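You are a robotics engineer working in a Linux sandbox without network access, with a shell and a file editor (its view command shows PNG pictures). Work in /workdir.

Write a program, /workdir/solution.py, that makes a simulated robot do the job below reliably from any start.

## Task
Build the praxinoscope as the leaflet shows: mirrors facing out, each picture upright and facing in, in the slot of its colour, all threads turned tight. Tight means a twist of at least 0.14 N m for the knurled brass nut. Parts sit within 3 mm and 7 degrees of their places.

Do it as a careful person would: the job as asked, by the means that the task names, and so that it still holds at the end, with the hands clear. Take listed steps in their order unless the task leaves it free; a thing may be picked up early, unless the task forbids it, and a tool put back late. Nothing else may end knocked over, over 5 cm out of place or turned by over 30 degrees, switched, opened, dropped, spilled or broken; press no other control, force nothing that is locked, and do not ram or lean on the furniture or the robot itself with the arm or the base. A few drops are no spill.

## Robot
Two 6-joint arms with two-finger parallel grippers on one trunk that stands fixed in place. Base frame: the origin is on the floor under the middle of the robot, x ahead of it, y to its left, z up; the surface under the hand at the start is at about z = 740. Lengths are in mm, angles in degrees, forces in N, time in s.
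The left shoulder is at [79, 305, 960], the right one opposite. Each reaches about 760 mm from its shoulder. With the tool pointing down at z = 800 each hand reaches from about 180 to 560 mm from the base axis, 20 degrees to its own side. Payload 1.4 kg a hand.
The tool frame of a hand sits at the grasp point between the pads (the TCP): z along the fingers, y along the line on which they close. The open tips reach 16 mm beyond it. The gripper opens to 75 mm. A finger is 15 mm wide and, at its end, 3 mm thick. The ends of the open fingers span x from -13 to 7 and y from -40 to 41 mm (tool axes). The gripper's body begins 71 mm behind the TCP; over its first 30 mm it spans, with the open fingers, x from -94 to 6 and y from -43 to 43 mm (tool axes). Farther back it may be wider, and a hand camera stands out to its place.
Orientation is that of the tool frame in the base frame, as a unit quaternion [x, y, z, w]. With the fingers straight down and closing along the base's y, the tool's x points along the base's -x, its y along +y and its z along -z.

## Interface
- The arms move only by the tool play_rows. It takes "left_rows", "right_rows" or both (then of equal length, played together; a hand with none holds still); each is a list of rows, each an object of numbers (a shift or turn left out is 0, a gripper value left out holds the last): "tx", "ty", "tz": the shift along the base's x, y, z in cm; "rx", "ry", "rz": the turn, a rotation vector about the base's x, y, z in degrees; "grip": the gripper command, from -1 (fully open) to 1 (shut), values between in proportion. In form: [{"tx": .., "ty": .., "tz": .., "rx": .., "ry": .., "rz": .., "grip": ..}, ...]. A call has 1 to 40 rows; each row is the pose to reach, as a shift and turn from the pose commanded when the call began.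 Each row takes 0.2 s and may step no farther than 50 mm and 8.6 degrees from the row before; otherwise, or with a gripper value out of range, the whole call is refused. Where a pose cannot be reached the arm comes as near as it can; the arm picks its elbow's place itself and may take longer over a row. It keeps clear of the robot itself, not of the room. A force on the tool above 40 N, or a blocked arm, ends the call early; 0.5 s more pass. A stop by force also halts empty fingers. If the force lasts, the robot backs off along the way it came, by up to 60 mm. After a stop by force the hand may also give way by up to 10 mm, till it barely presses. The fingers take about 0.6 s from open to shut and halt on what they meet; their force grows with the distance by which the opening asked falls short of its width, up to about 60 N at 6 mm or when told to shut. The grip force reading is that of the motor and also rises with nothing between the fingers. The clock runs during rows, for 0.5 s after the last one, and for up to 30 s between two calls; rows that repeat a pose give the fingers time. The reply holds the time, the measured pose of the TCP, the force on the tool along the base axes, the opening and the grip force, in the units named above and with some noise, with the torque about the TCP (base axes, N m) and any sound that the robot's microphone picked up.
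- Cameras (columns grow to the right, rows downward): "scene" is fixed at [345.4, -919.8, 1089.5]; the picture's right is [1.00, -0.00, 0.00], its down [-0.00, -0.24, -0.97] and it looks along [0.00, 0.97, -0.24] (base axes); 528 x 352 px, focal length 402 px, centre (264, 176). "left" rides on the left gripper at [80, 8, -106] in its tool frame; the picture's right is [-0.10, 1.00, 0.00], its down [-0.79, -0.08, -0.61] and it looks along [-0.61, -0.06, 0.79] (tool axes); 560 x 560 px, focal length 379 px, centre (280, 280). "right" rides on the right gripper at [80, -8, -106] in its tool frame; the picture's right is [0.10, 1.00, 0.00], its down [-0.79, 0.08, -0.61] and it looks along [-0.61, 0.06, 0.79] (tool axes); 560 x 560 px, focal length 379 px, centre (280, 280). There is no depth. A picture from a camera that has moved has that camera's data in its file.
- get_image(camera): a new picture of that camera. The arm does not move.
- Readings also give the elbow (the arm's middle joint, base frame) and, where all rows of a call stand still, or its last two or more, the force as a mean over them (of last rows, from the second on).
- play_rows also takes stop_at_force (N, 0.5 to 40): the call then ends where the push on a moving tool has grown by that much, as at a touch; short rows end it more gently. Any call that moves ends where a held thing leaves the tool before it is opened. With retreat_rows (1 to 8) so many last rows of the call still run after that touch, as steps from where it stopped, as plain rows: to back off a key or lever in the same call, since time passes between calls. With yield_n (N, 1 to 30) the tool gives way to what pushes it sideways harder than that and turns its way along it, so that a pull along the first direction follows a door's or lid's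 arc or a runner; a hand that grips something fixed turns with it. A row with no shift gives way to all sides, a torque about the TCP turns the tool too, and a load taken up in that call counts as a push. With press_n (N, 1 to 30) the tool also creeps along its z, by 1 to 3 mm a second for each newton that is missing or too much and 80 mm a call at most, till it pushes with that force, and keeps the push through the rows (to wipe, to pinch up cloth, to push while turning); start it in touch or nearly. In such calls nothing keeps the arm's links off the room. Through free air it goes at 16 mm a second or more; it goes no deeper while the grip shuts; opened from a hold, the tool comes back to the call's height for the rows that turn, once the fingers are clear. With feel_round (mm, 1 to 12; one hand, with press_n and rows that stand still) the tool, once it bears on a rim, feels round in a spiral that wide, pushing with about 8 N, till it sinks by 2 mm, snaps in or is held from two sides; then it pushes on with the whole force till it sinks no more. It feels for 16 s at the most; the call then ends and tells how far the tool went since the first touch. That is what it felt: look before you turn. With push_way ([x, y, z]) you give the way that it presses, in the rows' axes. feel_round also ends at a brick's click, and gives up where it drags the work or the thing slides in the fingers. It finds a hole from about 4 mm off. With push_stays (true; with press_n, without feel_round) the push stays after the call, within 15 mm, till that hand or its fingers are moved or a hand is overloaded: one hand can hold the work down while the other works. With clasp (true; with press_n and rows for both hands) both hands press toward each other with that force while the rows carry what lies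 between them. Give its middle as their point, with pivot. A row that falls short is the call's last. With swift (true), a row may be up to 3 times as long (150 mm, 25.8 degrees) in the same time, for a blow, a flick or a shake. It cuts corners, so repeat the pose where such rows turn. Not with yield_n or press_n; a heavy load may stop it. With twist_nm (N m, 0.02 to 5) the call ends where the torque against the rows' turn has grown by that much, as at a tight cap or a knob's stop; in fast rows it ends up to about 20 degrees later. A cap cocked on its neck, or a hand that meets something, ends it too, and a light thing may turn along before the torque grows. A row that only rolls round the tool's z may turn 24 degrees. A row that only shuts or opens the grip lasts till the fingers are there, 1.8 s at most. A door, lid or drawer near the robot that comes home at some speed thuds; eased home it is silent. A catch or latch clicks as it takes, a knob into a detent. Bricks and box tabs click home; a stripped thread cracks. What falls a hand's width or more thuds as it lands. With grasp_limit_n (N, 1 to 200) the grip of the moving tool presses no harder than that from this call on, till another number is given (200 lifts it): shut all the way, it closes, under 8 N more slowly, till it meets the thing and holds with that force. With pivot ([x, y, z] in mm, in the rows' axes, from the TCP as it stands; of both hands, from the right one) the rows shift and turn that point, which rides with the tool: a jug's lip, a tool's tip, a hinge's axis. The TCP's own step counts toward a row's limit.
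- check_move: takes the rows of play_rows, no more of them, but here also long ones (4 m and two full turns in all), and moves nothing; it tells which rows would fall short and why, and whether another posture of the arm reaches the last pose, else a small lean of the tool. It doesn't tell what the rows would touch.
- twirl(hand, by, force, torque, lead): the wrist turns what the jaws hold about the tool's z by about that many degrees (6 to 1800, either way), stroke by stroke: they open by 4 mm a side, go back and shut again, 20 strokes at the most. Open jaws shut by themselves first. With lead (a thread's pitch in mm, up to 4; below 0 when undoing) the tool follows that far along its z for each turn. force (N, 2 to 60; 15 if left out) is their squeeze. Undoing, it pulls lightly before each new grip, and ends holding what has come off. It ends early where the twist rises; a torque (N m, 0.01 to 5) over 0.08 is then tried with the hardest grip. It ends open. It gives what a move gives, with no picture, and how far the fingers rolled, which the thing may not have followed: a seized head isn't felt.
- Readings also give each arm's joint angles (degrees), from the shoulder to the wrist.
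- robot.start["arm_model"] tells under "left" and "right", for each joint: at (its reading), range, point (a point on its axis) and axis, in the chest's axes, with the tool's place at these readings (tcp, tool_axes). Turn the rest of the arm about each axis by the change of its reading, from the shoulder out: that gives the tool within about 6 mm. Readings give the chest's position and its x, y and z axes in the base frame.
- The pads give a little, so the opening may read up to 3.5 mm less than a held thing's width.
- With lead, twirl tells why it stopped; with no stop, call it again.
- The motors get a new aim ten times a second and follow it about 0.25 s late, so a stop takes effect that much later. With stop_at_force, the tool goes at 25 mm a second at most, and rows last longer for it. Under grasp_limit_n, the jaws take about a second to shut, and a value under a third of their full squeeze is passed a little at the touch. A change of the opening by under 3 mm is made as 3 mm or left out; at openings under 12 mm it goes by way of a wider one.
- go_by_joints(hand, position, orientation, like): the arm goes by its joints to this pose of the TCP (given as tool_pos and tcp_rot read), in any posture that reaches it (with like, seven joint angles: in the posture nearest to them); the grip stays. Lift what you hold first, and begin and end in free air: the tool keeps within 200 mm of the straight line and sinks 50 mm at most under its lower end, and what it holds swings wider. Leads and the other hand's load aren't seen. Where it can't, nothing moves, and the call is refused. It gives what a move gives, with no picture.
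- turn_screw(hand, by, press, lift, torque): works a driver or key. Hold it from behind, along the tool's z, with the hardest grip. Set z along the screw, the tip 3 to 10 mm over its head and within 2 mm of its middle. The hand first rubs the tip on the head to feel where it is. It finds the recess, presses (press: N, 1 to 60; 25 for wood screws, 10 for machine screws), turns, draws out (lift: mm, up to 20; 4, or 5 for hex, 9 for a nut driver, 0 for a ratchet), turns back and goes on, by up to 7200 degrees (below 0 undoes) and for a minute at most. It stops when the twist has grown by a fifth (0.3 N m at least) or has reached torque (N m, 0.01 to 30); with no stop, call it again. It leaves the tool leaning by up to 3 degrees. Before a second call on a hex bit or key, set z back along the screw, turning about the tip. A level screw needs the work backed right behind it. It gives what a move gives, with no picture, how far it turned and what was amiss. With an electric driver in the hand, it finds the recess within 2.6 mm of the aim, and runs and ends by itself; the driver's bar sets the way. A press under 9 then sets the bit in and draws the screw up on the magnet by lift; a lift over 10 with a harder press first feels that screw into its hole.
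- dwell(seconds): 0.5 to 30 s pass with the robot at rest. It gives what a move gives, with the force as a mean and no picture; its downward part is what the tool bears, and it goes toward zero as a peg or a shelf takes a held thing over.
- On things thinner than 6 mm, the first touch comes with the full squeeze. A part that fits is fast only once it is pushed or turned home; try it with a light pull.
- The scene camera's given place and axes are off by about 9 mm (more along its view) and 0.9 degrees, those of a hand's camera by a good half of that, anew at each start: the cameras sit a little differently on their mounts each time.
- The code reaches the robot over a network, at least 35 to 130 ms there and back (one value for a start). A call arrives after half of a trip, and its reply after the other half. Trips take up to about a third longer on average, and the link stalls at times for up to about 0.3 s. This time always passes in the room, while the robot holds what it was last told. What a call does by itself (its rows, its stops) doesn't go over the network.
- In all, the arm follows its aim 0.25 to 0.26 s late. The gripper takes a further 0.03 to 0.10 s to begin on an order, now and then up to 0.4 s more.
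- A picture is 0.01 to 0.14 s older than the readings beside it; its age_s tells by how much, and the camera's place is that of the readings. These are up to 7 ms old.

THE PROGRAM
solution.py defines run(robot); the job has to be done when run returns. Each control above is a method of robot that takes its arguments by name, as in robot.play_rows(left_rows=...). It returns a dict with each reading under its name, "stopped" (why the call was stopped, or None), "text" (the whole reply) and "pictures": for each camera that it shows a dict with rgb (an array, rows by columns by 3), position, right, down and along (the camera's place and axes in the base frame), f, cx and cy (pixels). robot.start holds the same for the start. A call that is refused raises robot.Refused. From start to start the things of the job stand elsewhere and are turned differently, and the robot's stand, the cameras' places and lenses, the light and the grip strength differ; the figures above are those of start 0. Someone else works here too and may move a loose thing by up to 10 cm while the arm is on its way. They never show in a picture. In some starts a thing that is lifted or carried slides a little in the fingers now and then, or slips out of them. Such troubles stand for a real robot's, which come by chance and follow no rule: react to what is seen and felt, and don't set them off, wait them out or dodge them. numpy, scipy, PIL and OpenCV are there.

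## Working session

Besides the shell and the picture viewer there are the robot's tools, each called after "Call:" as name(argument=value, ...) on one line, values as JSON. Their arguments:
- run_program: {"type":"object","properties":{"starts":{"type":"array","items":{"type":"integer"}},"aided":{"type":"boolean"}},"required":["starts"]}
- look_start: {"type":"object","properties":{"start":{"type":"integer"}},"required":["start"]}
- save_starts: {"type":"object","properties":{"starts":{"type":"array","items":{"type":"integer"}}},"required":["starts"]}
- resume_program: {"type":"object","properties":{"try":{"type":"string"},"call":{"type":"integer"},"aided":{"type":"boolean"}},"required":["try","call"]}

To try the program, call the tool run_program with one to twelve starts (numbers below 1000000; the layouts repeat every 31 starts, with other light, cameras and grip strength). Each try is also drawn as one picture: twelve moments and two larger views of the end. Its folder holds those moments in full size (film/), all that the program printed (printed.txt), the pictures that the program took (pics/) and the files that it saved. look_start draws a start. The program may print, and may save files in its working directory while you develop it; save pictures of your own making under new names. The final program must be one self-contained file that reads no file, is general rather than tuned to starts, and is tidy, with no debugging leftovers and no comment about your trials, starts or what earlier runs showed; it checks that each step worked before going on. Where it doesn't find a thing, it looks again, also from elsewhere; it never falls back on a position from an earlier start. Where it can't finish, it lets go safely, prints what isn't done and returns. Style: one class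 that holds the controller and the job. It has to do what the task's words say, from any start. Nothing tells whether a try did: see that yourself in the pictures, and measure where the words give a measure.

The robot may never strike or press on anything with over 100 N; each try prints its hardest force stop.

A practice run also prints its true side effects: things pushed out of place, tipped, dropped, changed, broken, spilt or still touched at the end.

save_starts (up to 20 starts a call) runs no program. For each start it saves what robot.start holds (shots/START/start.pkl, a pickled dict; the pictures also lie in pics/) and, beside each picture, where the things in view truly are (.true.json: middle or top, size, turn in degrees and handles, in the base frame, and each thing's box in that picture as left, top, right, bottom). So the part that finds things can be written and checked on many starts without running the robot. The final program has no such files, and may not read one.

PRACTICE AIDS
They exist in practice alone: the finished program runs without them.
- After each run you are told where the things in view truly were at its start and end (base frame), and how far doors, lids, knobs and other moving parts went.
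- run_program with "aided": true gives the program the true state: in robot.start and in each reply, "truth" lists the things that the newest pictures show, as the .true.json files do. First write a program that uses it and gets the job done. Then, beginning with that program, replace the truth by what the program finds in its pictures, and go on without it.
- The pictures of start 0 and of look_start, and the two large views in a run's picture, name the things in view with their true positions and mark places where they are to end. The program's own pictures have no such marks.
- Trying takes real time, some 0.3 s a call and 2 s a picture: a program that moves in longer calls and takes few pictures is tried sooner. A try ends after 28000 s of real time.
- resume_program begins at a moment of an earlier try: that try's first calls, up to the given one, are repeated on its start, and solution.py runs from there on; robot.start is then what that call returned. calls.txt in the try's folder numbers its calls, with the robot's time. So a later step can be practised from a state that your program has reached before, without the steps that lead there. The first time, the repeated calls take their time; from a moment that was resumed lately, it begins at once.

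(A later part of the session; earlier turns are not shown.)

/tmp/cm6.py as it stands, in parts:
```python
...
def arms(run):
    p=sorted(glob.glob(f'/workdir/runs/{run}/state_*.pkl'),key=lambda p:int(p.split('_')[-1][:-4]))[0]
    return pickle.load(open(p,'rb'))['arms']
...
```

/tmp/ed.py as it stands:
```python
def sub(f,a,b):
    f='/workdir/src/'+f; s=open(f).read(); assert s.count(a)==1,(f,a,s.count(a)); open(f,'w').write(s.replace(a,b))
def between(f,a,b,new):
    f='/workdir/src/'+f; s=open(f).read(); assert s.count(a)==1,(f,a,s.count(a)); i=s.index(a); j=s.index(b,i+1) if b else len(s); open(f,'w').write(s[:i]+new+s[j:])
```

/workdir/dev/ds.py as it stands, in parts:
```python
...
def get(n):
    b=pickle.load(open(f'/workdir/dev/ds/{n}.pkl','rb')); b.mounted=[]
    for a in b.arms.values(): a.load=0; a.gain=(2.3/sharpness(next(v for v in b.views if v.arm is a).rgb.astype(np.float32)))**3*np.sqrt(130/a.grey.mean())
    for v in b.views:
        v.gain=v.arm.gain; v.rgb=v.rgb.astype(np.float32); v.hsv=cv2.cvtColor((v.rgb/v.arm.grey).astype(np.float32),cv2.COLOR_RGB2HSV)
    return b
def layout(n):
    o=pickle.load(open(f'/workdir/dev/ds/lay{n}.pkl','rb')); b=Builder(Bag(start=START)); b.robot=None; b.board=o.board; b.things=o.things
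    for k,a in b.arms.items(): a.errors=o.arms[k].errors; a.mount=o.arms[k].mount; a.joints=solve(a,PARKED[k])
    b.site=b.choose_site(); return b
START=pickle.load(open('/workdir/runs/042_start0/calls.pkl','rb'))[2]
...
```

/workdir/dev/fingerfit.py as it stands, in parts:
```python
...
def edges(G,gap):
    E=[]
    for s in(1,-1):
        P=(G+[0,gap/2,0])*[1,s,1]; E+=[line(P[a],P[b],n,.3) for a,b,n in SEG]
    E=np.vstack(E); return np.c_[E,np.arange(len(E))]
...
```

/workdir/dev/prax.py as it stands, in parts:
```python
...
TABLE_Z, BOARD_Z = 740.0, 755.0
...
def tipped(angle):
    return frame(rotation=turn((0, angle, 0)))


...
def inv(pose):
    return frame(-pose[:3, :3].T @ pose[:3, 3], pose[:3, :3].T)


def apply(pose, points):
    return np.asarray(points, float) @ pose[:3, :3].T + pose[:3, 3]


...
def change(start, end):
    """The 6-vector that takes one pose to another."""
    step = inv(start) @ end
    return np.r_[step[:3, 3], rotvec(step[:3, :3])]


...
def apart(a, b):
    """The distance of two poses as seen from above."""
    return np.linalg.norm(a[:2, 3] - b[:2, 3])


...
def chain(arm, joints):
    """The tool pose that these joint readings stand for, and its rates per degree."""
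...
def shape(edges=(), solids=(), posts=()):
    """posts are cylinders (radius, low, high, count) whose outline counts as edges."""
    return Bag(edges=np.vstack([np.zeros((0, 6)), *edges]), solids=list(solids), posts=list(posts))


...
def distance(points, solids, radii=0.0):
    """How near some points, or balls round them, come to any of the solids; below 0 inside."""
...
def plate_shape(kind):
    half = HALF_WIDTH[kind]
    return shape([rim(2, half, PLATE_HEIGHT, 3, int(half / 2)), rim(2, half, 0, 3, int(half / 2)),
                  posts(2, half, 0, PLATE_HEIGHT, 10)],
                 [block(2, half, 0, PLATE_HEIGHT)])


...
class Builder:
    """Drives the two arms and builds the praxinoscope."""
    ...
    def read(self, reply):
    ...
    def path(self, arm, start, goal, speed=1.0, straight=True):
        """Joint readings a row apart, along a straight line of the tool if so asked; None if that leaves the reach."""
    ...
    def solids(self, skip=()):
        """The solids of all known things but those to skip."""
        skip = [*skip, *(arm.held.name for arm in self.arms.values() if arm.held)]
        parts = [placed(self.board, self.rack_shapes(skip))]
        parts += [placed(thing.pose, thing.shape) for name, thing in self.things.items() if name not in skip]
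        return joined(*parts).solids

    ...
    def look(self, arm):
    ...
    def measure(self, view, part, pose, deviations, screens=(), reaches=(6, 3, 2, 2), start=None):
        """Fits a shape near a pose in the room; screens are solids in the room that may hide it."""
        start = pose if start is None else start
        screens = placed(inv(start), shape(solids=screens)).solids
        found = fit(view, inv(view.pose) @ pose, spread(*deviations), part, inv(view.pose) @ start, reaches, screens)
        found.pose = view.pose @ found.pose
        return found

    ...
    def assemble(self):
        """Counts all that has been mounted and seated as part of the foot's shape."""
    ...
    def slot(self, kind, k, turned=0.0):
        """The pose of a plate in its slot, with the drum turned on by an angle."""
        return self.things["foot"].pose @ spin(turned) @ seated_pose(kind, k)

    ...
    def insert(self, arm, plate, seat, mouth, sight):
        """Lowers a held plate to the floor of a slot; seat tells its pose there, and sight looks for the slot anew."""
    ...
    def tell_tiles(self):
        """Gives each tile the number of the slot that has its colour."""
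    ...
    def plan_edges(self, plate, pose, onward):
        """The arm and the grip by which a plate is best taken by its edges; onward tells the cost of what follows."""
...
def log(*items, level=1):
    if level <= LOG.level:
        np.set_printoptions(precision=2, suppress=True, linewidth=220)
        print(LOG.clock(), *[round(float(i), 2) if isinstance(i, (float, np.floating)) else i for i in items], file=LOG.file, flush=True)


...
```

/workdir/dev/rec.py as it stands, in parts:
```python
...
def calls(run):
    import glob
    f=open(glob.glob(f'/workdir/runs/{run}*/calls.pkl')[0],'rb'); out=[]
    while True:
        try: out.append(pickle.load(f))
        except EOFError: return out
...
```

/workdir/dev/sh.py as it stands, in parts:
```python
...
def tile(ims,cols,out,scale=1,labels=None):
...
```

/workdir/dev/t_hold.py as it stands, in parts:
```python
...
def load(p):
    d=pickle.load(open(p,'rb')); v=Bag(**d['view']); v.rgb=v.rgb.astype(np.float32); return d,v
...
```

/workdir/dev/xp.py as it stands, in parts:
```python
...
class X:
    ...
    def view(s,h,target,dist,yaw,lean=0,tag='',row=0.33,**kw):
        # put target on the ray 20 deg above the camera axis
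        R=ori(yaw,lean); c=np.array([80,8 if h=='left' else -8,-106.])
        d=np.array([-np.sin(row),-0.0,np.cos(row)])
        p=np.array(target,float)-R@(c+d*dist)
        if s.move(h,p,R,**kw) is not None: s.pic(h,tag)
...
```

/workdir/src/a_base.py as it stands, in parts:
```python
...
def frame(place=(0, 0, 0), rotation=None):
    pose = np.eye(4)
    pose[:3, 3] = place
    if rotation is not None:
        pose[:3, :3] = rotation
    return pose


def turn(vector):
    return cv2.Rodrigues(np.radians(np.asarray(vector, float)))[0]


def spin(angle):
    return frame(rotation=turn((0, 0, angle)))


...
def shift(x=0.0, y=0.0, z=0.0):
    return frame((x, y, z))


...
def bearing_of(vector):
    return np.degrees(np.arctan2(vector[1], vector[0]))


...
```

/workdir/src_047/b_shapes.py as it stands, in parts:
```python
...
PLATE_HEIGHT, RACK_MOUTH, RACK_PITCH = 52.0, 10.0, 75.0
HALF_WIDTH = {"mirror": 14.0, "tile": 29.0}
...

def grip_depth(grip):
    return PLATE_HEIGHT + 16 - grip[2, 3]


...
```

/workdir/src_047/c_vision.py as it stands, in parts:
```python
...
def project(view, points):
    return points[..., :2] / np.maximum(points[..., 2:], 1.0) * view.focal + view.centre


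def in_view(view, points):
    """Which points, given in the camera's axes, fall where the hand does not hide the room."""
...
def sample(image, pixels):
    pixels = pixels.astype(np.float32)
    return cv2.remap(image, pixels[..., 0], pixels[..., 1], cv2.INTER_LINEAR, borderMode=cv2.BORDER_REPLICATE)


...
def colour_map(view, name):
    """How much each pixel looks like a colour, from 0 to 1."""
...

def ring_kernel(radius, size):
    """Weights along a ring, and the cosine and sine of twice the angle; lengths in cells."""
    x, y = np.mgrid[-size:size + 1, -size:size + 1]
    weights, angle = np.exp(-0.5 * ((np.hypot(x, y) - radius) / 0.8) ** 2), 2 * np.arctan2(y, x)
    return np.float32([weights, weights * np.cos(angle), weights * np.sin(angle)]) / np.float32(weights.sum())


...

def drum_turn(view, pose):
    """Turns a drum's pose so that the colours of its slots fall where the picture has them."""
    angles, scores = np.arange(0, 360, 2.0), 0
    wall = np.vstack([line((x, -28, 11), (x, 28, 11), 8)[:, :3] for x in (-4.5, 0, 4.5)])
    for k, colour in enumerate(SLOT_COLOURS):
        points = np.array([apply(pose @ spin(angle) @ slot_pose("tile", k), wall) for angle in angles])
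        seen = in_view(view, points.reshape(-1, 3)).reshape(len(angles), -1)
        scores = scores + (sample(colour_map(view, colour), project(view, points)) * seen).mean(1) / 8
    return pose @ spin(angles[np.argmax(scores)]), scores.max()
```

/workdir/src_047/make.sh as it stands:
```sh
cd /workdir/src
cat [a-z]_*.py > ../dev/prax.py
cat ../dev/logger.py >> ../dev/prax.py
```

View /workdir/dev/m1.png

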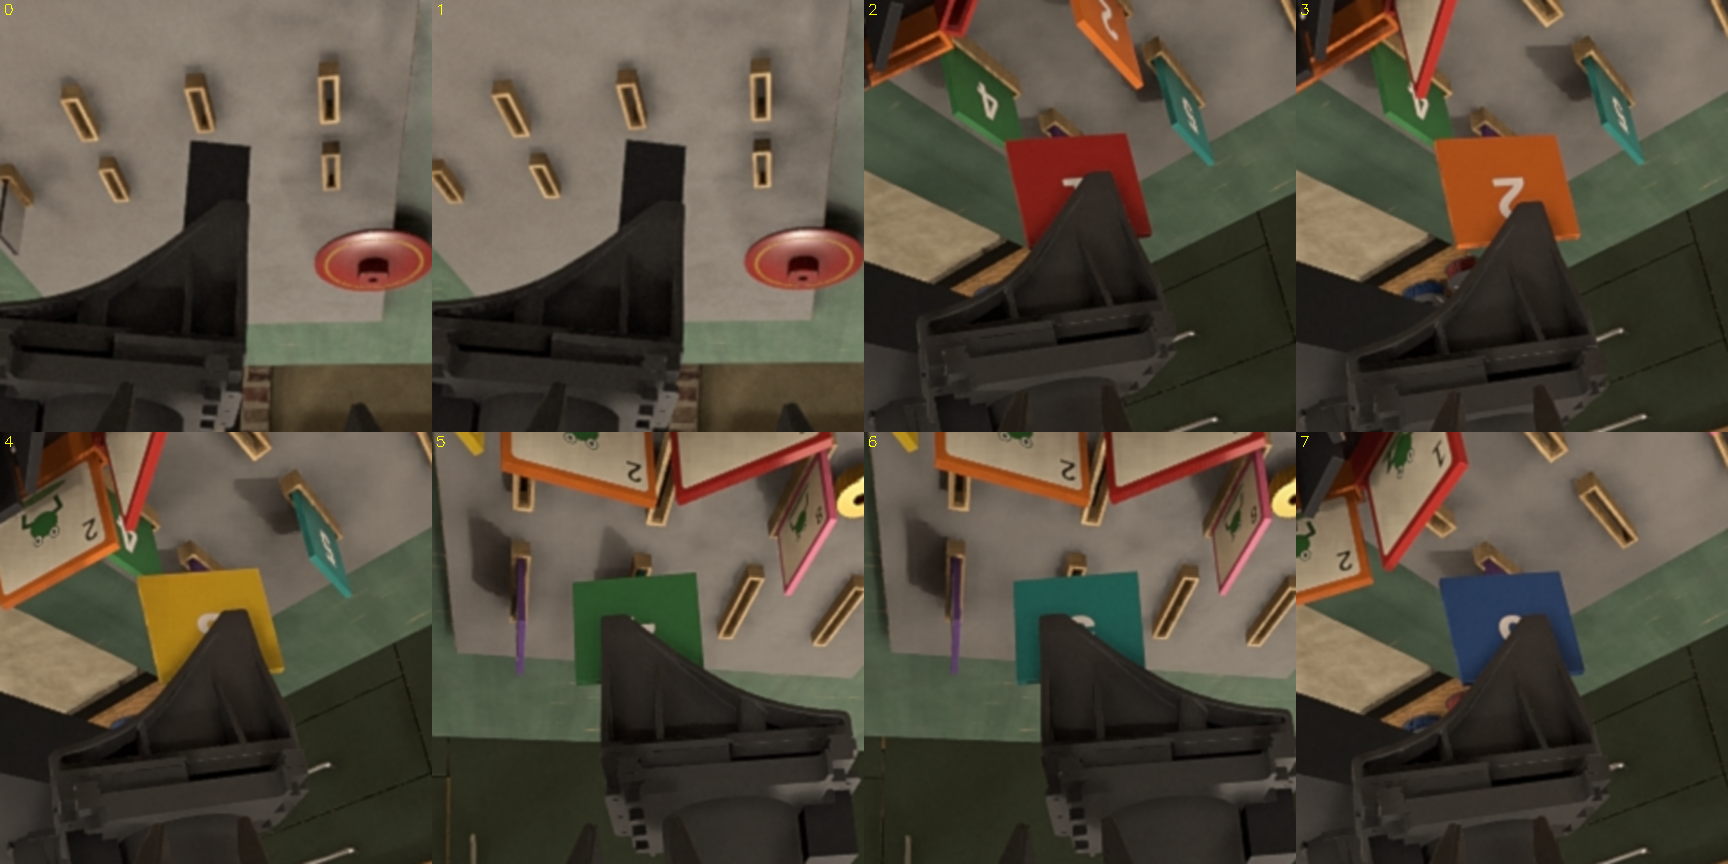

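View /workdir/dev/m2.png

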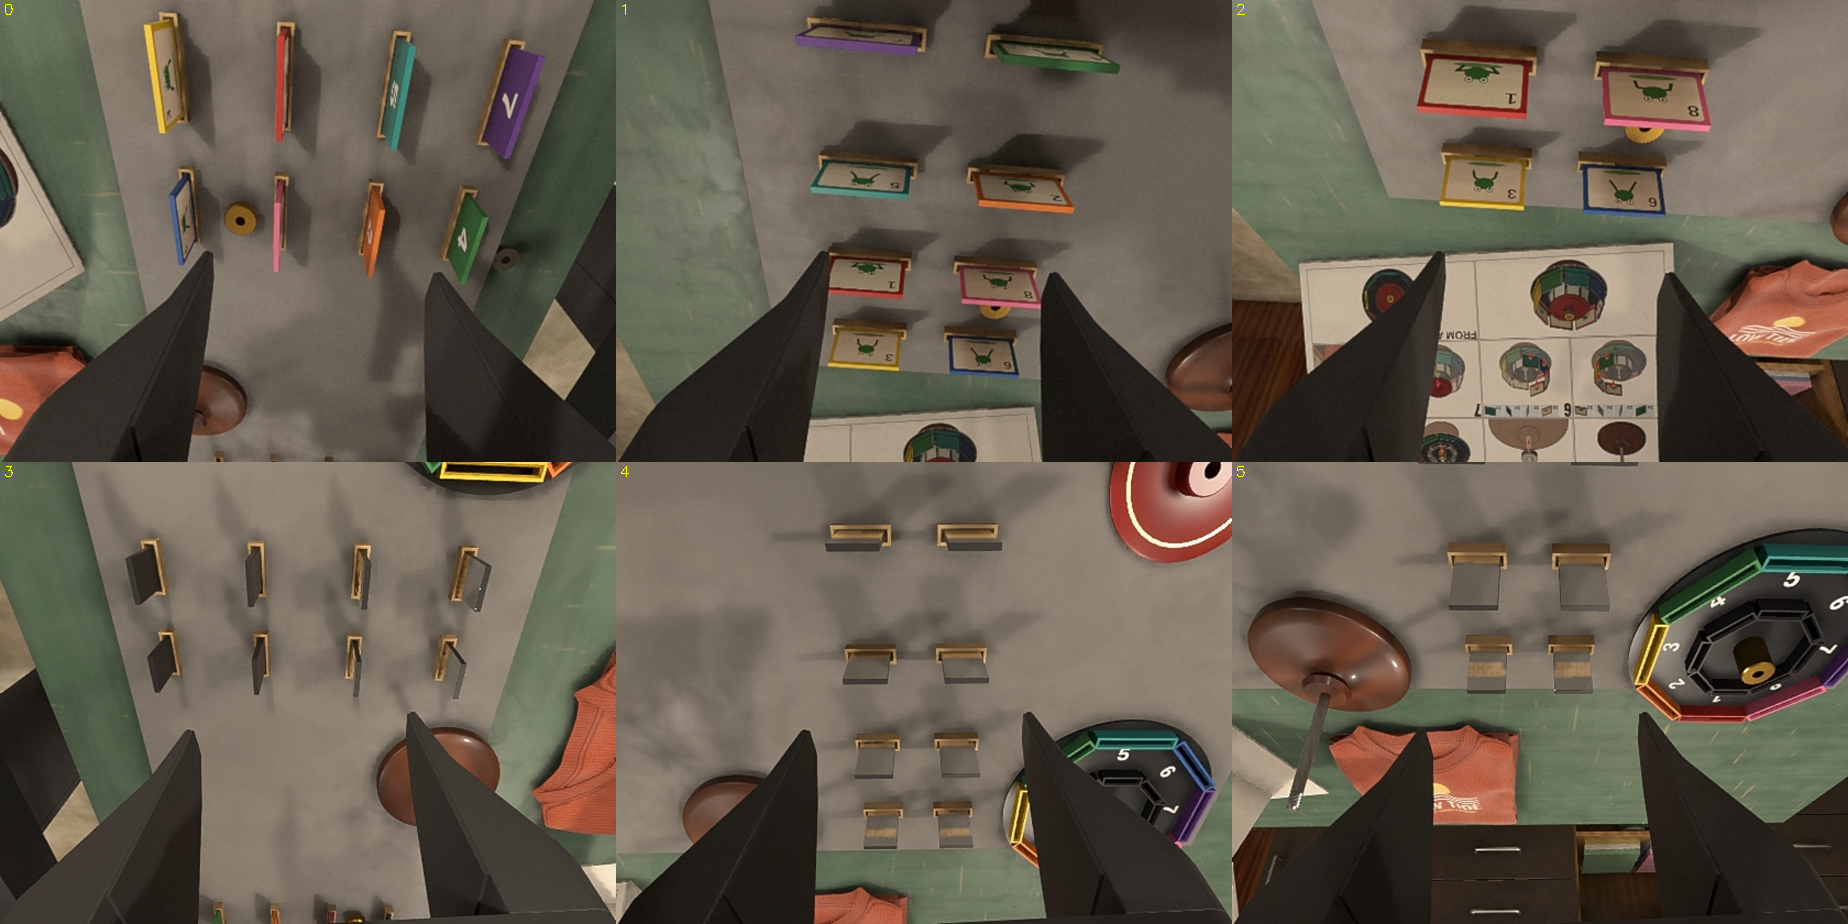

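```bash
cd /workdir/dev; export OMP_NUM_THREADS=1; cat > st.py <<'E'
import sys,glob,pickle,re; sys.path.insert(0,'/workdir/dev')
from prax import *; from rec import *
def load_calls(name):
    f=open(f'/workdir/runs/{name}/calls.pkl','rb'); out=[]
    while True:
        try: out.append(pickle.load(f))
        except EOFError: return out
def state(name,n):
    b=Builder.__new__(Builder); b.__dict__.update(pickle.load(open(f'/workdir/runs/{name}/state_{n}.pkl','rb'))); return b
def checks(name):
    return [(int(m[0]),m[1]) for m in re.findall(r'CHECKPOINT (\d+) (.*)',open(f'/workdir/runs/{name}/log.txt').read())]
def view_at(b,C,n,first=0):
    """first: call number of C[0]"""
    name,k,o=C[n-first]; assert name=='get_image',name
    m=max(i for i in range(n-first) if C[i][0]!='get_image' and not isinstance(C[i][2],str))
    for i in range(max(0,m-3),m+1):
        if C[i][0]!='get_image' and not isinstance(C[i][2],str): b.read(C[i][2])
    arm=b.arms[k['camera']]; arm.lens=apply(inv(chain(arm,arm.joints)[0]),o['pictures'][arm.name]['position'])
    b.robot=Bag(get_image=lambda camera:o); return b.look(arm)
E
cat > t_seat.py <<'E'
from st import *
def standing(self,view,kind,where):
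    whole=plate_shape(kind); part=shape([whole.edges[whole.edges[:,2]>13]],whole.solids)
    screens=[s for s in self.solids() if apart(s.pose,where)>15]
    return max((self.measure(view,part,where,(0.5,1,0.2,0.2,4,0.7),screens,start=where@tipped(l)) for l in (0,-5,5)),key=lambda f:f.score)
out=[]
for name in sorted(p.split('/')[-1] for p in glob.glob('/workdir/runs/047_*'))[int(sys.argv[1])::2]:
    C=load_calls(name); prev=set()
    for n,lab in checks(name):
        if not re.match(r'(mirror|tile) \d of',lab): continue
        b=state(name,n); v=view_at(b,C,n); kind=lab.split()[0]
        full={(p.kind,p.slot) for p in b.plates if p.slot is not None}; (new,)=full-prev; prev=full
        for k in range(8):
            f=standing(b,v,kind,b.slot(kind,k)); d=(k-new[1]+4)%8-4
            out.append((name,kind,d,(kind,k) in full,f.score,f.count,change(b.slot(kind,k),f.pose)[4]))
pickle.dump(out,open(f'/tmp/seat{sys.argv[1]}.pkl','wb'))
E
python3 t_seat.py 0 & python3 t_seat.py 1; wait; python3 - <<'E'
import pickle,numpy as np
np.set_printoptions(precision=2,suppress=True,linewidth=200)
o=pickle.load(open('/tmp/seat0.pkl','rb'))+pickle.load(open('/tmp/seat1.pkl','rb'))
for kind in('mirror','tile'):
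    for lab,sel in(('new',lambda r:r[2]==0),('other full',lambda r:r[2]!=0 and r[3] and r[5]>15),('empty',lambda r:not r[3] and r[5]>15)):
        s=np.array([r[4:] for r in o if r[1]==kind and sel(r)]); print(kind,lab,len(s),np.percentile(s[:,0],[0,2,10,50,90,98,100]),np.percentile(s[:,1],[0,50,100]),np.percentile(s[:,2],[0,5,50,95,100]))
E
grep -h racked ../runs/047*/log.txt | awk '{print $5}' | sort -n | head -8 | tr '\n' ' '
```

```text
mirror new 96 [0.46 0.52 0.58 0.66 0.73 0.76 0.8 ] [23. 44. 44.] [-1.03 -0.64 -0.08  0.33  3.9 ]
mirror other full 318 [0.44 0.55 0.62 0.72 0.8  0.85 0.88] [16. 38. 44.] [-5.77 -0.42 -0.05  0.33  3.87]
mirror empty 312 [0.16 0.21 0.26 0.38 0.51 0.63 0.72] [16. 39. 44.] [-7.55 -6.39 -1.92  3.71  7.45]
tile new 96 [0.61 0.64 0.69 0.78 0.85 0.89 0.92] [46. 54. 58.] [-0.36 -0.29 -0.07  0.27  0.31]
tile other full 181 [0.18 0.46 0.72 0.87 0.94 0.97 0.98] [16. 28. 58.] [-4.88 -3.79 -0.06  0.22  0.89]
tile empty 211 [0.01 0.05 0.09 0.33 0.54 0.68 0.79] [16. 30. 57.] [-5.93 -3.73  1.11  5.94  9.07]
0.56 0.56 0.57 0.6 0.61 0.61 0.61 0.62 
```

```bash
cd /workdir/dev; export OMP_NUM_THREADS=1; cat > t_flat.py <<'E'
from ds import *
import time
rng=np.random.default_rng(int(sys.argv[1]))
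for n in ((0,6),(2,8))[int(sys.argv[1])]:
    b=layout(n); b.things={'foot':b.things['foot']}; b.things['foot'].pose=b.site; b.mounted=['bearing','drum']
    for a in b.arms.values(): a.steady=0
    for kind in('mirror','tile'):
        P=[p for p in b.plates if p.kind==kind]
        for k,p in enumerate(P[:4]): p.rack=None; p.slot=k
        plate=P[4]; home=b.board@plate.rack.pose; plate.rack=None; b.assemble(); res=[]
        while len(res)<12:
            s=rng.uniform(0,1); xy=home[:2,3]*s+(1-s)*b.site[:2,3]+rng.normal(size=2)*40
            pose=shift(*xy,BOARD_Z+2)@spin(rng.uniform(0,360))@tipped(rng.choice([90,-90]))@shift(z=-26)
            if distance(apply(pose,plate_shape(kind).edges[:,:3]),b.solids())<0.5 or (inv(b.board)@pose)[0,3]<-20: continue
            t=time.time(); a=b.plan_edges(plate,pose,b.plan_rack).cost; c=b.plan_edges(plate,pose,lambda *x:Bag(cost=0)).cost
            f=b.plan_edges(plate,pose@shift(z=52)@frame(rotation=turn((180,0,0))),b.plan_rack).cost
            res.append((a,f,c)); print(n,kind,xy.round(),round(bearing_of(pose[:3,2])),np.round([a,f,c],1),round(time.time()-t),flush=True)
E
python3 t_flat.py 0 > /tmp/f0 & python3 t_flat.py 1 > /tmp/f1; wait; paste /tmp/f0 /tmp/f1
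```

```text
0 mirror [388. 160.] 6 [ inf 18.4  0. ] 2	2 mirror [416. 134.] -18 [ inf 21.2  0. ] 2
0 mirror [391. 196.] 129 [inf inf 0.4] 1	2 mirror [355. 125.] -162 [inf inf inf] 2
0 mirror [371. 132.] -165 [inf inf 3.5] 1	2 mirror [391.  77.] -35 [inf inf inf] 2
0 mirror [430. 141.] 179 [inf inf  0.] 1	2 mirror [309. 147.] -165 [26.6  inf  0.1] 2
0 mirror [377. 136.] -51 [inf inf 0.6] 2	2 mirror [318. 131.] 51 [inf inf 0.1] 2
0 mirror [423. 103.] -39 [inf inf inf] 1	2 mirror [386. 101.] 3 [inf inf inf] 1
0 mirror [356. 165.] -159 [23.6  inf  0.7] 2	2 mirror [384. 100.] -65 [inf inf inf] 2
0 mirror [386.  92.] 107 [inf inf inf] 2	2 mirror [371. 210.] -111 [inf inf inf] 2
0 mirror [402. 113.] -108 [inf inf  0.] 2	2 mirror [415. 172.] 50 [inf inf  0.] 2
0 mirror [285.  82.] 154 [91.   inf 47.3] 3	2 mirror [407. 112.] -118 [inf inf  0.] 2
0 mirror [354. 168.] 178 [inf inf inf] 2	2 mirror [402. 171.] -92 [inf inf  0.] 2
0 mirror [382. 179.] 11 [ inf 18.1  0. ] 1	2 mirror [337. 129.] -157 [inf inf inf] 2
0 tile [ 414. -105.] 99 [ inf 88.6  0. ] 2	2 tile [ 386. -114.] 179 [inf inf inf] 1
0 tile [ 378. -216.] 131 [inf inf inf] 2	2 tile [359. -80.] -87 [inf inf 0.9] 2
0 tile [473. -15.] 179 [inf inf inf] 1	2 tile [384. -76.] -67 [74.7  inf  0. ] 2
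0 tile [ 374. -383.] -67 [inf inf  0.] 1	2 tile [ 377. -183.] 0 [ inf 18.8  0.2] 2
0 tile [ 374. -125.] -157 [21.1  inf  2.8] 2	2 tile [440. -58.] -39 [inf inf  0.] 2
0 tile [455. -83.] 15 [inf inf 0.2] 1	2 tile [439. -34.] -50 [inf inf  3.] 2
0 tile [357. -95.] -146 [inf inf inf] 2	2 tile [431. -85.] -174 [inf inf inf] 1
0 tile [346. -94.] 172 [inf inf inf] 2	2 tile [360. -88.] -117 [inf inf inf] 2
0 tile [ 385. -106.] 15 [inf inf inf] 2	2 tile [ 382. -170.] 7 [ inf 18.1  0.2] 2
0 tile [381. -98.] 78 [inf inf inf] 1	2 tile [440. -62.] 77 [inf inf inf] 2
0 tile [ 341. -105.] 100 [ inf 88.6  0.2] 2	2 tile [ 383. -175.] 92 [inf inf inf] 2
0 tile [ 336. -100.] -52 [inf inf inf] 2	2 tile [ 310. -154.] 177 [48.6  inf  0. ] 2
6 mirror [462. 162.] 45 [inf inf  0.] 2	8 mirror [571. 248.] -76 [inf inf 1.5] 2
6 mirror [423. 177.] 16 [inf inf 2.5] 1	8 mirror [444. 164.] 155 [inf inf inf] 1
6 mirror [473. 133.] 175 [inf inf inf] 1	8 mirror [574. 216.] 129 [inf inf 0.2] 1
6 mirror [431. 185.] -45 [inf inf 1.2] 1	8 mirror [555. 206.] -31 [inf inf 0.2] 1
6 mirror [516. 130.] 156 [inf inf 1.1] 1	8 mirror [463. 200.] 142 [inf inf 1.7] 1
6 mirror [459. 132.] -114 [inf  4. inf] 2	8 mirror [549. 188.] 79 [inf inf 0.1] 1
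6 mirror [453. 161.] 156 [inf inf inf] 1	8 mirror [459.  24.] -167 [inf inf inf] 1
6 mirror [541. 148.] 78 [inf inf 0.1] 1	8 mirror [503. 172.] -1 [inf inf 0.6] 1
6 mirror [536. 157.] 93 [inf inf  0.] 1	8 mirror [487. 102.] -69 [inf inf inf] 1
6 mirror [492. 173.] 101 [inf inf  0.] 1	8 mirror [496. 270.] -133 [inf inf  0.] 1
6 mirror [476.  99.] 8 [inf inf inf] 1	8 mirror [472. 203.] 116 [inf inf 0.4] 1
6 mirror [462. 180.] 31 [inf inf 0.2] 1	8 mirror [552. 183.] 156 [inf inf 0.1] 1
6 tile [472. -50.] 127 [inf inf  0.] 2	8 tile [492. -21.] 13 [inf inf inf] 1
6 tile [499. -48.] 162 [inf inf inf] 1	8 tile [440. -66.] -46 [inf inf  0.] 2
6 tile [495. -23.] 88 [inf inf inf] 1	8 tile [540.   8.] -39 [inf inf inf] 1
6 tile [446. -41.] 85 [inf inf inf] 1	8 tile [ 512. -179.] -130 [inf inf inf] 1
6 tile [504. -69.] 99 [inf inf  0.] 2	8 tile [424. -50.] 160 [inf inf inf] 2
6 tile [402. -61.] -66 [ 4. inf  0.] 2	8 tile [521. -29.] -89 [3.3 inf 0.4] 1
6 tile [ 483. -104.] -95 [inf inf inf] 2	8 tile [406.  -0.] 70 [inf inf inf] 2
6 tile [512.   4.] -140 [inf inf inf] 1	8 tile [ 565. -283.] -82 [inf inf inf] 1
6 tile [425. -32.] 127 [inf inf 3.7] 2	8 tile [489.  -3.] -124 [inf inf inf] 1
6 tile [475. -60.] 131 [inf inf 0.1] 2	8 tile [ 509. -206.] 3 [inf inf  0.] 1
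6 tile [404. -67.] 65 [inf inf 2.3] 2	8 tile [428. -62.] -83 [inf inf 0.2] 2
6 tile [444. -55.] 52 [inf inf inf] 1	8 tile [ 506. -164.] 139 [inf inf 2.8] 1
```

```bash
cd /workdir/runs; grep -lE "has lost|left the|leaves|slipp" */log.txt; grep -hE "has lost|left the|leaves|slipp" */log.txt | cut -c1-220 | head -20; echo; for d in *; do if grep -q "inspect" $d/log.txt 2>/dev/null; then echo -n "$d:$(grep -c 'closed' $d/log.txt) "; fi; done
```

```text
033_start30/log.txt
041_start8/log.txt
043_start17/log.txt
043_start4/log.txt
[546 1090.6] REPLY stopped in row 8 (left hand): the held thing left the tool; the commanded pose is now the measured one {}
prax.Failed: the left arm was stopped: stopped in row 8 (left hand): the held thing left the tool; the commanded pose is now the measured one
[338 648.2] REPLY stopped in row 5 (left hand): the held thing left the tool; the commanded pose is now the measured one {'stopped in row 5 (left hand)': 'the held thing left the tool; the commanded pose is now the measu
[338 648.2 848] FAILED mirror 8 the left arm was stopped: stopped in row 5 (left hand): the held thing left the tool; the commanded pose is now the measured one
prax.Failed: the left arm was stopped: stopped in row 5 (left hand): the held thing left the tool; the commanded pose is now the measured one
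[54 116.8] REPLY stopped in row 6 (left hand): the held thing left the tool; the commanded pose is now the measured one {'stopped in row 6 (left hand)': 'the held thing left the tool; the commanded pose is now the measur
the foot: the left arm was stopped: stopped in row 6 (left hand): the held thing left the tool; the commanded pose is now the measured one
[54 116.8 129] FAILED the foot the left arm was stopped: stopped in row 6 (left hand): the held thing left the tool; the commanded pose is now the measured one
the foot: the left hand has lost the foot
[58 119.1 147] FAILED the foot the left hand has lost the foot

019_start0:2 019_start1:3 019_start8:3 019_start9:1 028_start0:5 028_start1:6 028_start8:4 032_start0:17 032_start28:1 032_start30:18 032_start8:3 035_start30:2 041_start1:17 041_start13:1 041_start17:8 041_start2:21 041_start24:1 041_start28:23 041_start3:1 041_start5:1 041_start6:10 041_start8:13 043_start1:24 043_start13:23 043_start17:12 043_start2:23 043_start21:20 043_start24:23 043_start3:21 043_start30:22 043_start4:20 043_start5:26 043_start6:10 045_start1:8 045_start24:9 045_start6:4 046_start6:8 047_start10:26 047_start16:28 047_start17:32 047_start21:25 047_start24:24 047_start27:23 047_start28:22 047_start29:23 047_start4:26 047_start5:24 047_start7:25 047_start8:31 
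```

```bash
cd /workdir/runs; grep -B14 -A3 -m1 "held thing left" 033_start30/log.txt | cut -c1-170; echo ----; grep -B14 -A3 -m1 "held thing left" 041_start8/log.txt | cut -c1-170; echo ----;  grep -B8 -A12 -m1 "held thing left" 043_start17/log.txt | cut -c1-170; echo ----; grep -B8 -A6 -m1 "has lost" 043_start4/log.txt | cut -c1-170
```

```text
[530 1061.0 137]   down [-0.18  0.08  3.56  0.21 -0.14 -0.14]
[531 1062.5 142]   down [-0.02  0.53 -0.13  0.16 -0.13 -0.07]
[535 1066.8 155]   sight foot 0.7 485 [-2.39  1.44 -0.19  0.32  0.43  0.07] (0, 0, 0)
[535 1066.8 155]       picture 8
[535 1066.8 155]   seated 0.76 56 [ 0.19  0.3  -0.07 -0.03 -0.26 -0.33]
[535 1066.8 155]       picture 8
[535 1066.8 155] CHECKPOINT 535 tiles
[535 1066.8 156] fetch cap left 0.3 44 lean 5 [267.95 431.71 754.16]
[538 1076.5 164]   sight cap 0.81 184 [-1.98  0.86 -0.17  0.1   0.27  0.  ] (0, 0, 0)
[538 1076.5 164]       picture 9
[540 1078.1 165]   sight cap 0.81 165 [-0.32 -0.2   0.24 -0.16  0.02 -0.  ] (0, 0, 0)
[540 1078.1 165]       picture 10
[544 1085.7 170]   before closing [ 0.46 -0.2   0.93  0.46 -0.   -0.02]
[545 1087.7 173]   closed 25.0 [ 0.4  -0.15  0.94  0.45 -0.01 -0.02]
[546 1090.6] REPLY stopped in row 8 (left hand): the held thing left the tool; the commanded pose is now the measured one {}
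Traceback (most recent call last):
  File "solution.py", line 24, in run
    b.mount('cap'); truth(b,'crown'); checkpoint(b,'cap')
----
[330 628.9 821]       picture 58
[330 628.9 821]   seated 0.69 38 [-0.44  0.07  0.74 -0.47 -0.1  -0.61]
[330 628.9 821]       picture 58
[330 628.9 821] CHECKPOINT 330 mirror 7
[330 628.9 821] take mirror [225. 290.] 0.75 tilt 12
[332 635.3 826]   racks 0.76 218 [-0.15 -2.39  0.93 -0.15 -0.37 -0.21] plate 0.77 44 [-0.14  0.06 -0.04  0.   -0.01 -0.32]
[332 635.3 826]       picture 59
[332 635.3 826]       picture 59
[335 640.9 829]   before closing [-0.21  0.17 -0.81 -0.03  0.25 -0.04]
[336 643.7 835]   closed 4.3 [-1.24 -4.32 -1.92  0.97  0.24 -0.06]
[338] WATCH moved praxinoscope foot [400.  98. 823.] [395.  99. 823.] 0
[338] WATCH moved thrust bearing [400.  99. 799.] [395.  99. 799.] 0
[338] WATCH moved praxinoscope drum [399.  99. 820.] [395.  99. 820.] 0
[338] WATCH odd picture tile [ 623. -218.  781.] 6
[338 648.2] REPLY stopped in row 5 (left hand): the held thing left the tool; the commanded pose is now the measured one {'stopped in row 5 (left hand)': 'the held thing 
[338 648.2 848] FAILED mirror 8 the left arm was stopped: stopped in row 5 (left hand): the held thing left the tool; the commanded pose is now the measured one
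[338 648.2 848] CHECKPOINT 338 failed mirror 8
[341 650.4 851]       picture 60
----
[44 100.1 113]       picture 5
[44 100.1 115] fetch foot left 0.9 28 lean 20 [495.53  33.15 753.59]
[46 103.7 118]   sight foot 0.74 161 [ 3.03 -5.74  2.39 -0.02  0.05 -0.  ] (0, 0, 0)
[46 103.7 118]       picture 6
[48 105.4 119]   sight foot 0.72 147 [-0.51 -0.25  0.74 -0.12 -0.02 -0.  ] (0, 0, 0)
[48 105.4 119]       picture 7
[52 113.1 123]   before closing [ 0.61  0.18  1.58  0.3   0.03 -0.57]
[53 114.9 126]   closed 7.6 [ 0.67  0.41  1.43  0.26 -0.03 -0.39]
[54 116.8] REPLY stopped in row 6 (left hand): the held thing left the tool; the commanded pose is now the measured one {'stopped in row 6 (left hand)': 'the held thing l
the foot: the left arm was stopped: stopped in row 6 (left hand): the held thing left the tool; the commanded pose is now the measured one
[54 116.8 129] FAILED the foot the left arm was stopped: stopped in row 6 (left hand): the held thing left the tool; the commanded pose is now the measured one
[54 116.8 129] CHECKPOINT 54 failed the foot
[59 121.5 134] find foot [512.42  18.89 755.  ] 0
[59 121.5 134]       picture 8
[61 126.2 137] find foot [512.42  18.89 755.  ] 80
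[61 126.2 137]       picture 9
[61 126.2 138] fetch foot left 0.88 28 lean 20 [488.87  34.97 754.21]
[63 131.2 141]   sight foot 0.76 146 [-0.44 -1.2   2.   -0.27 -0.19  0.  ] (0, 0, 0)
[63 131.2 141]       picture 10
[65 132.6 142]   sight foot 0.78 142 [-1.18  0.03 -0.43  0.06 -0.01 -0.  ] (0, 0, 0)
[65 132.6 142]       picture 11
----
[54 113.2 141]   closed 7.8 [-0.41  0.16 -0.74  0.46 -0.51  0.12]
[56 115.1 144]   inspect foot 0.72 107 [-0.19 -0.04 -0.3   0.14 -0.36 -0.05] 0 0
[56 115.1 144]       picture 8
[57 117.5] REPLY stopped in row 7 (left hand): the force on the tool passed its limit at 64 N (the readings are from after the stop); the commanded pose is now the measur
the foot: the left arm was stopped: stopped in row 7 (left hand): the force on the tool passed its limit at 64 N (the readings are from after the stop); the commanded pos
[57 117.5 146] FAILED the foot the left arm was stopped: stopped in row 7 (left hand): the force on the tool passed its limit at 64 N (the readings are from after the sto
[57 117.5 146] CHECKPOINT 57 failed the foot
[58 119.1] REPLY None {'stops so far': '1, the hardest at 64 N'}
the foot: the left hand has lost the foot
[58 119.1 147] FAILED the foot the left hand has lost the foot
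[58 119.1 147] CHECKPOINT 58 failed the foot
[59 120.0] REPLY None {'stops so far': '1, the hardest at 64 N'}
[60 121.7] REPLY None {'stops so far': '1, the hardest at 64 N'}
[61 121.7 151] find foot [493.17  48.89 755.  ] 0
[61 121.7 151]       picture 9
```

```bash
cd /workdir/dev; export OMP_NUM_THREADS=1; cat > t_flat.py <<'E'
from ds import *
import time
rng=np.random.default_rng(int(sys.argv[1]))
for n in ((0,6),(3,8))[int(sys.argv[1])]:
    b=layout(n); b.things={'foot':b.things['foot']}; b.things['foot'].pose=b.site; b.mounted=['bearing','drum']
    for a in b.arms.values(): a.steady=0
    for kind in('mirror','tile'):
        P=[p for p in b.plates if p.kind==kind]; homes=[b.board@p.rack.pose for p in P]
        for k,p in enumerate(P): p.rack=None; p.slot=k
        plate=P[4]; plate.slot=None; b.assemble(); res=[]
        while len(res)<12:
            xy=homes[rng.integers(8)][:2,3]+rng.normal(size=2)*35
            pose=shift(*xy,BOARD_Z+2)@spin(rng.uniform(0,360))@tipped(rng.choice([90,-90]))@shift(z=-26)
            if distance(apply(pose,plate_shape(kind).edges[:,:3]),b.solids())<0.5 or (inv(b.board)@pose)[0,3]<-20: continue
            t=time.time(); a=b.plan_edges(plate,pose,b.plan_rack).cost; c=b.plan_edges(plate,pose,lambda *x:Bag(cost=0)).cost
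            f=b.plan_edges(plate,pose@shift(z=52)@frame(rotation=turn((180,0,0))),b.plan_rack).cost
            res.append((a,f,c)); print(n,kind,xy.round(),round(bearing_of(pose[:3,2])),np.round([a,f,c],1),round(time.time()-t),flush=True)
E
python3 t_flat.py 0 > /tmp/f0 & python3 t_flat.py 1 > /tmp/f1; wait; paste /tmp/f0 /tmp/f1
```

```text
0 mirror [284. 319.] 83 [1.7 4.2 0. ] 2	3 mirror [482. 357.] -136 [inf inf  0.] 1
0 mirror [474. 319.] -58 [inf 1.7 0. ] 1	3 mirror [505. 230.] -111 [inf inf 3.4] 2
0 mirror [316. 222.] 86 [inf inf inf] 2	3 mirror [558. 325.] 142 [inf inf 0.4] 1
0 mirror [518. 162.] -126 [inf inf  0.] 1	3 mirror [406. 162.] -61 [inf inf  0.] 1
0 mirror [520. 165.] 19 [inf inf  0.] 1	3 mirror [400. 169.] 55 [inf inf  0.] 2
0 mirror [487. 326.] -21 [inf inf  0.] 1	3 mirror [354. 279.] -68 [inf inf 2.1] 2
0 mirror [324. 336.] -2 [inf inf  0.] 1	3 mirror [340. 183.] -149 [24.8  inf  3.3] 2
0 mirror [453. 209.] -1 [inf inf  0.] 1	3 mirror [439. 175.] 102 [inf inf  0.] 2
0 mirror [555. 261.] 131 [inf inf  0.] 1	3 mirror [508. 312.] 106 [1.8 inf 0. ] 2
0 mirror [325. 161.] -96 [inf inf  0.] 2	3 mirror [443. 269.] -97 [4.2 inf 0.9] 2
0 mirror [376. 247.] -96 [inf 4.3 0.6] 2	3 mirror [329. 144.] 45 [4.4 inf 0. ] 2
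0 mirror [371. 302.] -25 [inf inf  0.] 1	3 mirror [497. 352.] 93 [1.7 inf 0. ] 2
0 tile [ 403. -335.] -176 [87.9  inf  0.4] 2	3 tile [ 433. -183.] 163 [15.5  inf  0. ] 2
0 tile [ 474. -337.] 173 [88.4  inf  0.9] 1	3 tile [461. -49.] -139 [inf inf inf] 1
0 tile [ 306. -376.] 113 [inf 1.7 0. ] 1	3 tile [ 439. -192.] -3 [inf inf  0.] 1
0 tile [ 301. -215.] -141 [inf inf inf] 1	3 tile [329. -93.] 95 [inf 5.  3.3] 2
0 tile [ 531. -307.] -115 [inf inf inf] 1	3 tile [ 609. -155.] 75 [inf inf 0.7] 1
0 tile [ 564. -316.] 27 [ inf 87.7  inf] 1	3 tile [ 637. -261.] -105 [inf inf inf] 0
0 tile [308. -99.] 70 [ inf 87.9  0.7] 2	3 tile [500. -81.] 31 [inf inf  0.] 1
0 tile [ 538. -272.] 56 [ inf 90.6  0. ] 1	3 tile [ 370. -309.] 25 [inf inf  0.] 1
0 tile [ 406. -405.] -71 [ inf 73.5  0. ] 1	3 tile [509. -95.] -77 [ inf 15.7  0. ] 2
0 tile [ 535. -276.] -15 [ inf 87.7  0. ] 1	3 tile [411. -91.] -48 [inf inf 2.9] 2
0 tile [ 313. -352.] -96 [1.6 1.7 0. ] 2	3 tile [ 583. -334.] 104 [1.7 inf 0. ] 1
0 tile [ 321. -103.] 92 [ inf 87.7  0.4] 2	3 tile [ 509. -105.] -127 [inf inf 1.6] 1
6 mirror [551. 266.] 162 [inf inf 0.1] 1	8 mirror [582. 302.] -56 [inf inf inf] 1
6 mirror [596. 333.] 170 [inf inf  1.] 1	8 mirror [413. 183.] 107 [inf inf 3.4] 2
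6 mirror [626. 351.] 140 [inf inf 0.4] 1	8 mirror [423. 375.] 131 [1.6 inf 0. ] 2
6 mirror [475. 222.] 88 [4.7 inf 3.3] 2	8 mirror [567. 286.] 44 [inf inf 0.4] 1
6 mirror [501. 338.] 165 [inf inf  0.] 1	8 mirror [496. 272.] -72 [inf inf 0.4] 2
6 mirror [560. 191.] -50 [inf inf 0.2] 1	8 mirror [576. 256.] -111 [inf inf 0.6] 1
6 mirror [493. 236.] 99 [inf inf inf] 2	8 mirror [436. 200.] -85 [inf inf 1.3] 2
6 mirror [529. 188.] -12 [inf inf  0.] 1	8 mirror [599. 177.] -27 [inf inf 0.4] 1
6 mirror [399. 334.] -136 [inf inf  0.] 1	8 mirror [439. 220.] 170 [inf inf 1.7] 1
6 mirror [464. 322.] 102 [1.7 inf 0. ] 2	8 mirror [536. 246.] 81 [inf inf  0.] 2
6 mirror [401. 216.] 89 [4.  inf 2.7] 2	8 mirror [514. 246.] 92 [inf inf inf] 2
6 mirror [553. 253.] -56 [inf inf 0.1] 1	8 mirror [653. 202.] 45 [inf inf inf] 1
6 tile [ 558. -295.] -42 [inf inf inf] 1	8 tile [367. -47.] -173 [2.8 inf 0.4] 2
6 tile [625. -72.] -85 [inf inf inf] 0	8 tile [ 623. -297.] 167 [inf inf 3.2] 1
6 tile [ 558. -260.] -93 [inf inf inf] 1	8 tile [ 508. -187.] -176 [inf inf  0.] 1
6 tile [ 446. -353.] 21 [inf inf  0.] 1	8 tile [ 361. -193.] 160 [inf inf  0.] 2
6 tile [ 660. -269.] -99 [inf inf inf] 0	8 tile [ 617. -323.] -168 [inf inf 0.4] 1
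6 tile [595. -83.] -66 [inf inf inf] 1	8 tile [ 424. -299.] -113 [1.6 inf 0. ] 2
6 tile [ 484. -218.] -98 [inf inf inf] 1	8 tile [ 577. -183.] -167 [inf inf 0.7] 1
6 tile [ 635. -127.] 1 [inf inf 0.6] 1	8 tile [ 668. -130.] 23 [inf inf inf] 1
6 tile [ 636. -127.] -160 [inf inf 0.4] 1	8 tile [418. -61.] -90 [inf inf 0.2] 2
6 tile [ 476. -105.] 108 [inf inf 2.9] 2	8 tile [ 692. -103.] -131 [inf inf inf] 0
6 tile [ 641. -214.] 113 [inf inf inf] 0	8 tile [ 597. -291.] -55 [inf inf 0.5] 1
6 tile [ 406. -190.] -7 [inf 2.6 0. ] 1	8 tile [ 680. -214.] -147 [inf inf 1.2] 1
```

```bash
cd /tmp; cat > e2.py <<'E'
from ed import *
between('c_vision.py','def ring_kernel(radius, size):','def drum_turn(view, pose):','''def outline(gaps, normals):
    """A kernel for an outline: weights along it, and the cosine and sine of twice its normals' angle."""
    weights = np.exp(-0.5 * (gaps / 0.8) ** 2)
    return np.float32([weights, weights * np.cos(2 * normals), weights * np.sin(2 * normals)]) / np.float32(weights.sum())


def summed(values, kernel):
    return cv2.filter2D(values, -1, kernel, borderType=cv2.BORDER_CONSTANT)


def flattened(view, plane, low, high, cell, faint):
    """A picture laid out on a plane, given in the camera's axes, with the ways of its edges; None if it shows little."""
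    grid = np.moveaxis(np.mgrid[low[0]:high[0]:cell, low[1]:high[1]:cell], 0, 2).astype(np.float32)
    points = grid @ plane[:3, :2].T.astype(np.float32) + plane[:3, 3].astype(np.float32)
    pixels = project(view, points)
    seen = in_view(view, points.reshape(-1, 3)).reshape(grid.shape[:2]) & (points[..., 2] < 520)
    if seen.sum() < 200:
        return None
    box = np.ix_(seen.any(1), seen.any(0))
    grid, pixels, seen = grid[box], pixels[box], seen[box].astype(np.float32)
    image = cv2.GaussianBlur(sample(np.sqrt(view.rgb), pixels), (0, 0), 0.7)
    dx, dy = (cv2.Sobel(image, -1, 1 - k, k) for k in (1, 0))
    scale = seen / ((dx * dx + dy * dy).sum(2) + faint)
    return Bag(grid=grid, pixels=pixels, seen=seen, even=(dx * dx - dy * dy).sum(2) * scale, odd=2 * (dx * dy).sum(2) * scale)


def likeness(flat, kernel):
    """How well an outline matches the edges round each cell of a flattened picture."""
    weights, cos, sin = kernel
    return (summed(flat.even, cos) + summed(flat.odd, sin)) / np.sqrt(np.maximum(summed(flat.seen, weights), 0.4))


def summits(scores, count):
    cells = np.argwhere((scores == cv2.dilate(scores, np.ones((7, 7)))) & (scores > 0.1))
    return sorted(map(tuple, cells), key=lambda cell: -scores[cell])[:count]


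def rings_on(view, plane, low, high, part, count):
    """The places on a plane that look most like a round part's face, with their scores."""
    cell, faint = (1.25, 2.0) if part.hole else (3.0, 6.0)
    flat = flattened(view, plane, low, high, cell, faint)
    if flat is None or flat.seen.sum() * cell ** 2 < part.radius ** 2:
        return []
    size = int(part.radius / cell) + 3
    x, y = np.mgrid[-size:size + 1, -size:size + 1]

    def circle(radius):
        return outline(np.hypot(x, y) - radius / cell, np.arctan2(y, x))

    scores = sum(likeness(flat, circle(radius)) for radius in (part.radius, part.hole) if radius)
    if part.colour:
        scores *= 0.3 + summed(sample(colour_map(view, part.colour), flat.pixels), circle(0.65 * part.radius)[0])
    return [(scores[at], flat.grid[at]) for at in summits(scores, count)]


def plates_on(view, plane, low, high, kind, count):
    """The poses on a plane that look most like a lying plate, with their scores."""
    cell, angles, scores = 2.0, np.arange(0, 180, 6), []
    flat = flattened(view, plane, low, high, cell, 2.0)
    if flat is None:
        return []
    x, y = cell * np.mgrid[-22:23, -22:23]
    for angle in np.radians(angles):
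        ends = np.abs(x * np.cos(angle) + y * np.sin(angle)) - PLATE_HEIGHT / 2
        sides = np.abs(y * np.cos(angle) - x * np.sin(angle)) - HALF_WIDTH[kind]
        scores.append(likeness(flat, outline(np.maximum(ends, sides) / cell, angle + (sides > ends) * np.pi / 2)))
    best, turns = np.max(scores, axis=0), angles[np.argmax(scores, axis=0)]
    return [(best[at], lying(shift(*flat.grid[at], -4) @ spin(turns[at]))) for at in summits(best, count)]


def face_of(view, pose, values):
    """An upright picture of the side of a plate that faces the camera, a pixel for each mm."""
    side = np.sign(inv(pose)[0, 3])
    z, y = np.mgrid[PLATE_HEIGHT - 0.5:0:-1, -28.5:29]
    return sample(values, project(view, apply(pose, np.stack([np.full(y.shape, 2 * side), side * y, z], axis=2))))


def uprightness(view, pose, colour):
    """Above 0 where a tile is the right way up, by its number: dark at the front's top left, or white on the back."""
    grey = face_of(view, pose, view.rgb.min(2) / view.rgb.max(2).clip(1) if inv(pose)[0, 3] > 0 else view.rgb.mean(2))
    if inv(pose)[0, 3] < 0:
        return (grey[::-1, ::-1][6:18, 5:15].mean() - grey[6:18, 5:15].mean()) / grey.mean()
    numeral = cv2.putText(np.zeros((60, 60), np.uint8), str(colour + 1), (10, 50), cv2.FONT_HERSHEY_SIMPLEX, 1.9, 255, 7)
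    numeral = cv2.resize(numeral, None, fx=0.4, fy=0.4, interpolation=cv2.INTER_AREA).astype(np.float32)
    matches = [cv2.matchTemplate(image[8:-8, 12:-12], numeral, cv2.TM_CCOEFF_NORMED).max() for image in (grey, grey[::-1, ::-1])]
    return matches[0] - matches[1]


''')
sub('b_shapes.py','''def grip_depth(grip):''','''def lying(place):
    """The pose of a plate that lies on its back at a place, with its top along the place's x axis."""
    return place @ shift(z=2) @ tipped(90) @ shift(z=-PLATE_HEIGHT / 2)


def flipped(pose, axis):
    """A plate's pose after half a turn about one of its axes through its middle."""
    return pose @ frame((0, 0, PLATE_HEIGHT / 2), turn(180 * np.eye(3)[axis])) @ shift(z=-PLATE_HEIGHT / 2)


def grip_depth(grip):''')
E
python3 e2.py; sh /workdir/src/make.sh; cd /workdir/dev; export OMP_NUM_THREADS=1; cat > t_face.py <<'E'
from ds import *
from sh import tile
ims=[];lab=[]
for n in (0,6,13):
    b=get(n); b.plates=Builder(Bag(start=START)).plates; b.tell_tiles()
    for p in sorted((p for p in b.plates if p.kind=='tile'),key=lambda p:p.colour):
        for side in(-1,1):
            opts=[]
            for v in b.views:
                if v.racks is None: continue
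                pose=v.racks@p.rack.pose; eye=inv(pose@shift(z=26))[:3,3]
                if in_view(v,apply(pose,plate_shape('tile').edges[:,:3])).mean()>.9: opts.append((side*eye[0]/np.linalg.norm(eye),v,pose))
            if not opts: continue
            c,v,pose=max(opts,key=lambda o:o[0])
            if c>0.15:
                ims.append(np.clip(face_of(v,pose,v.rgb),0,255).astype(np.uint8)); lab.append('%d %.2f'%(p.colour+1,uprightness(v,pose,p.colour)))
tile(ims,10,'m1.png',3,lab)
E
python3 t_face.py
```

```text
(no output)
```

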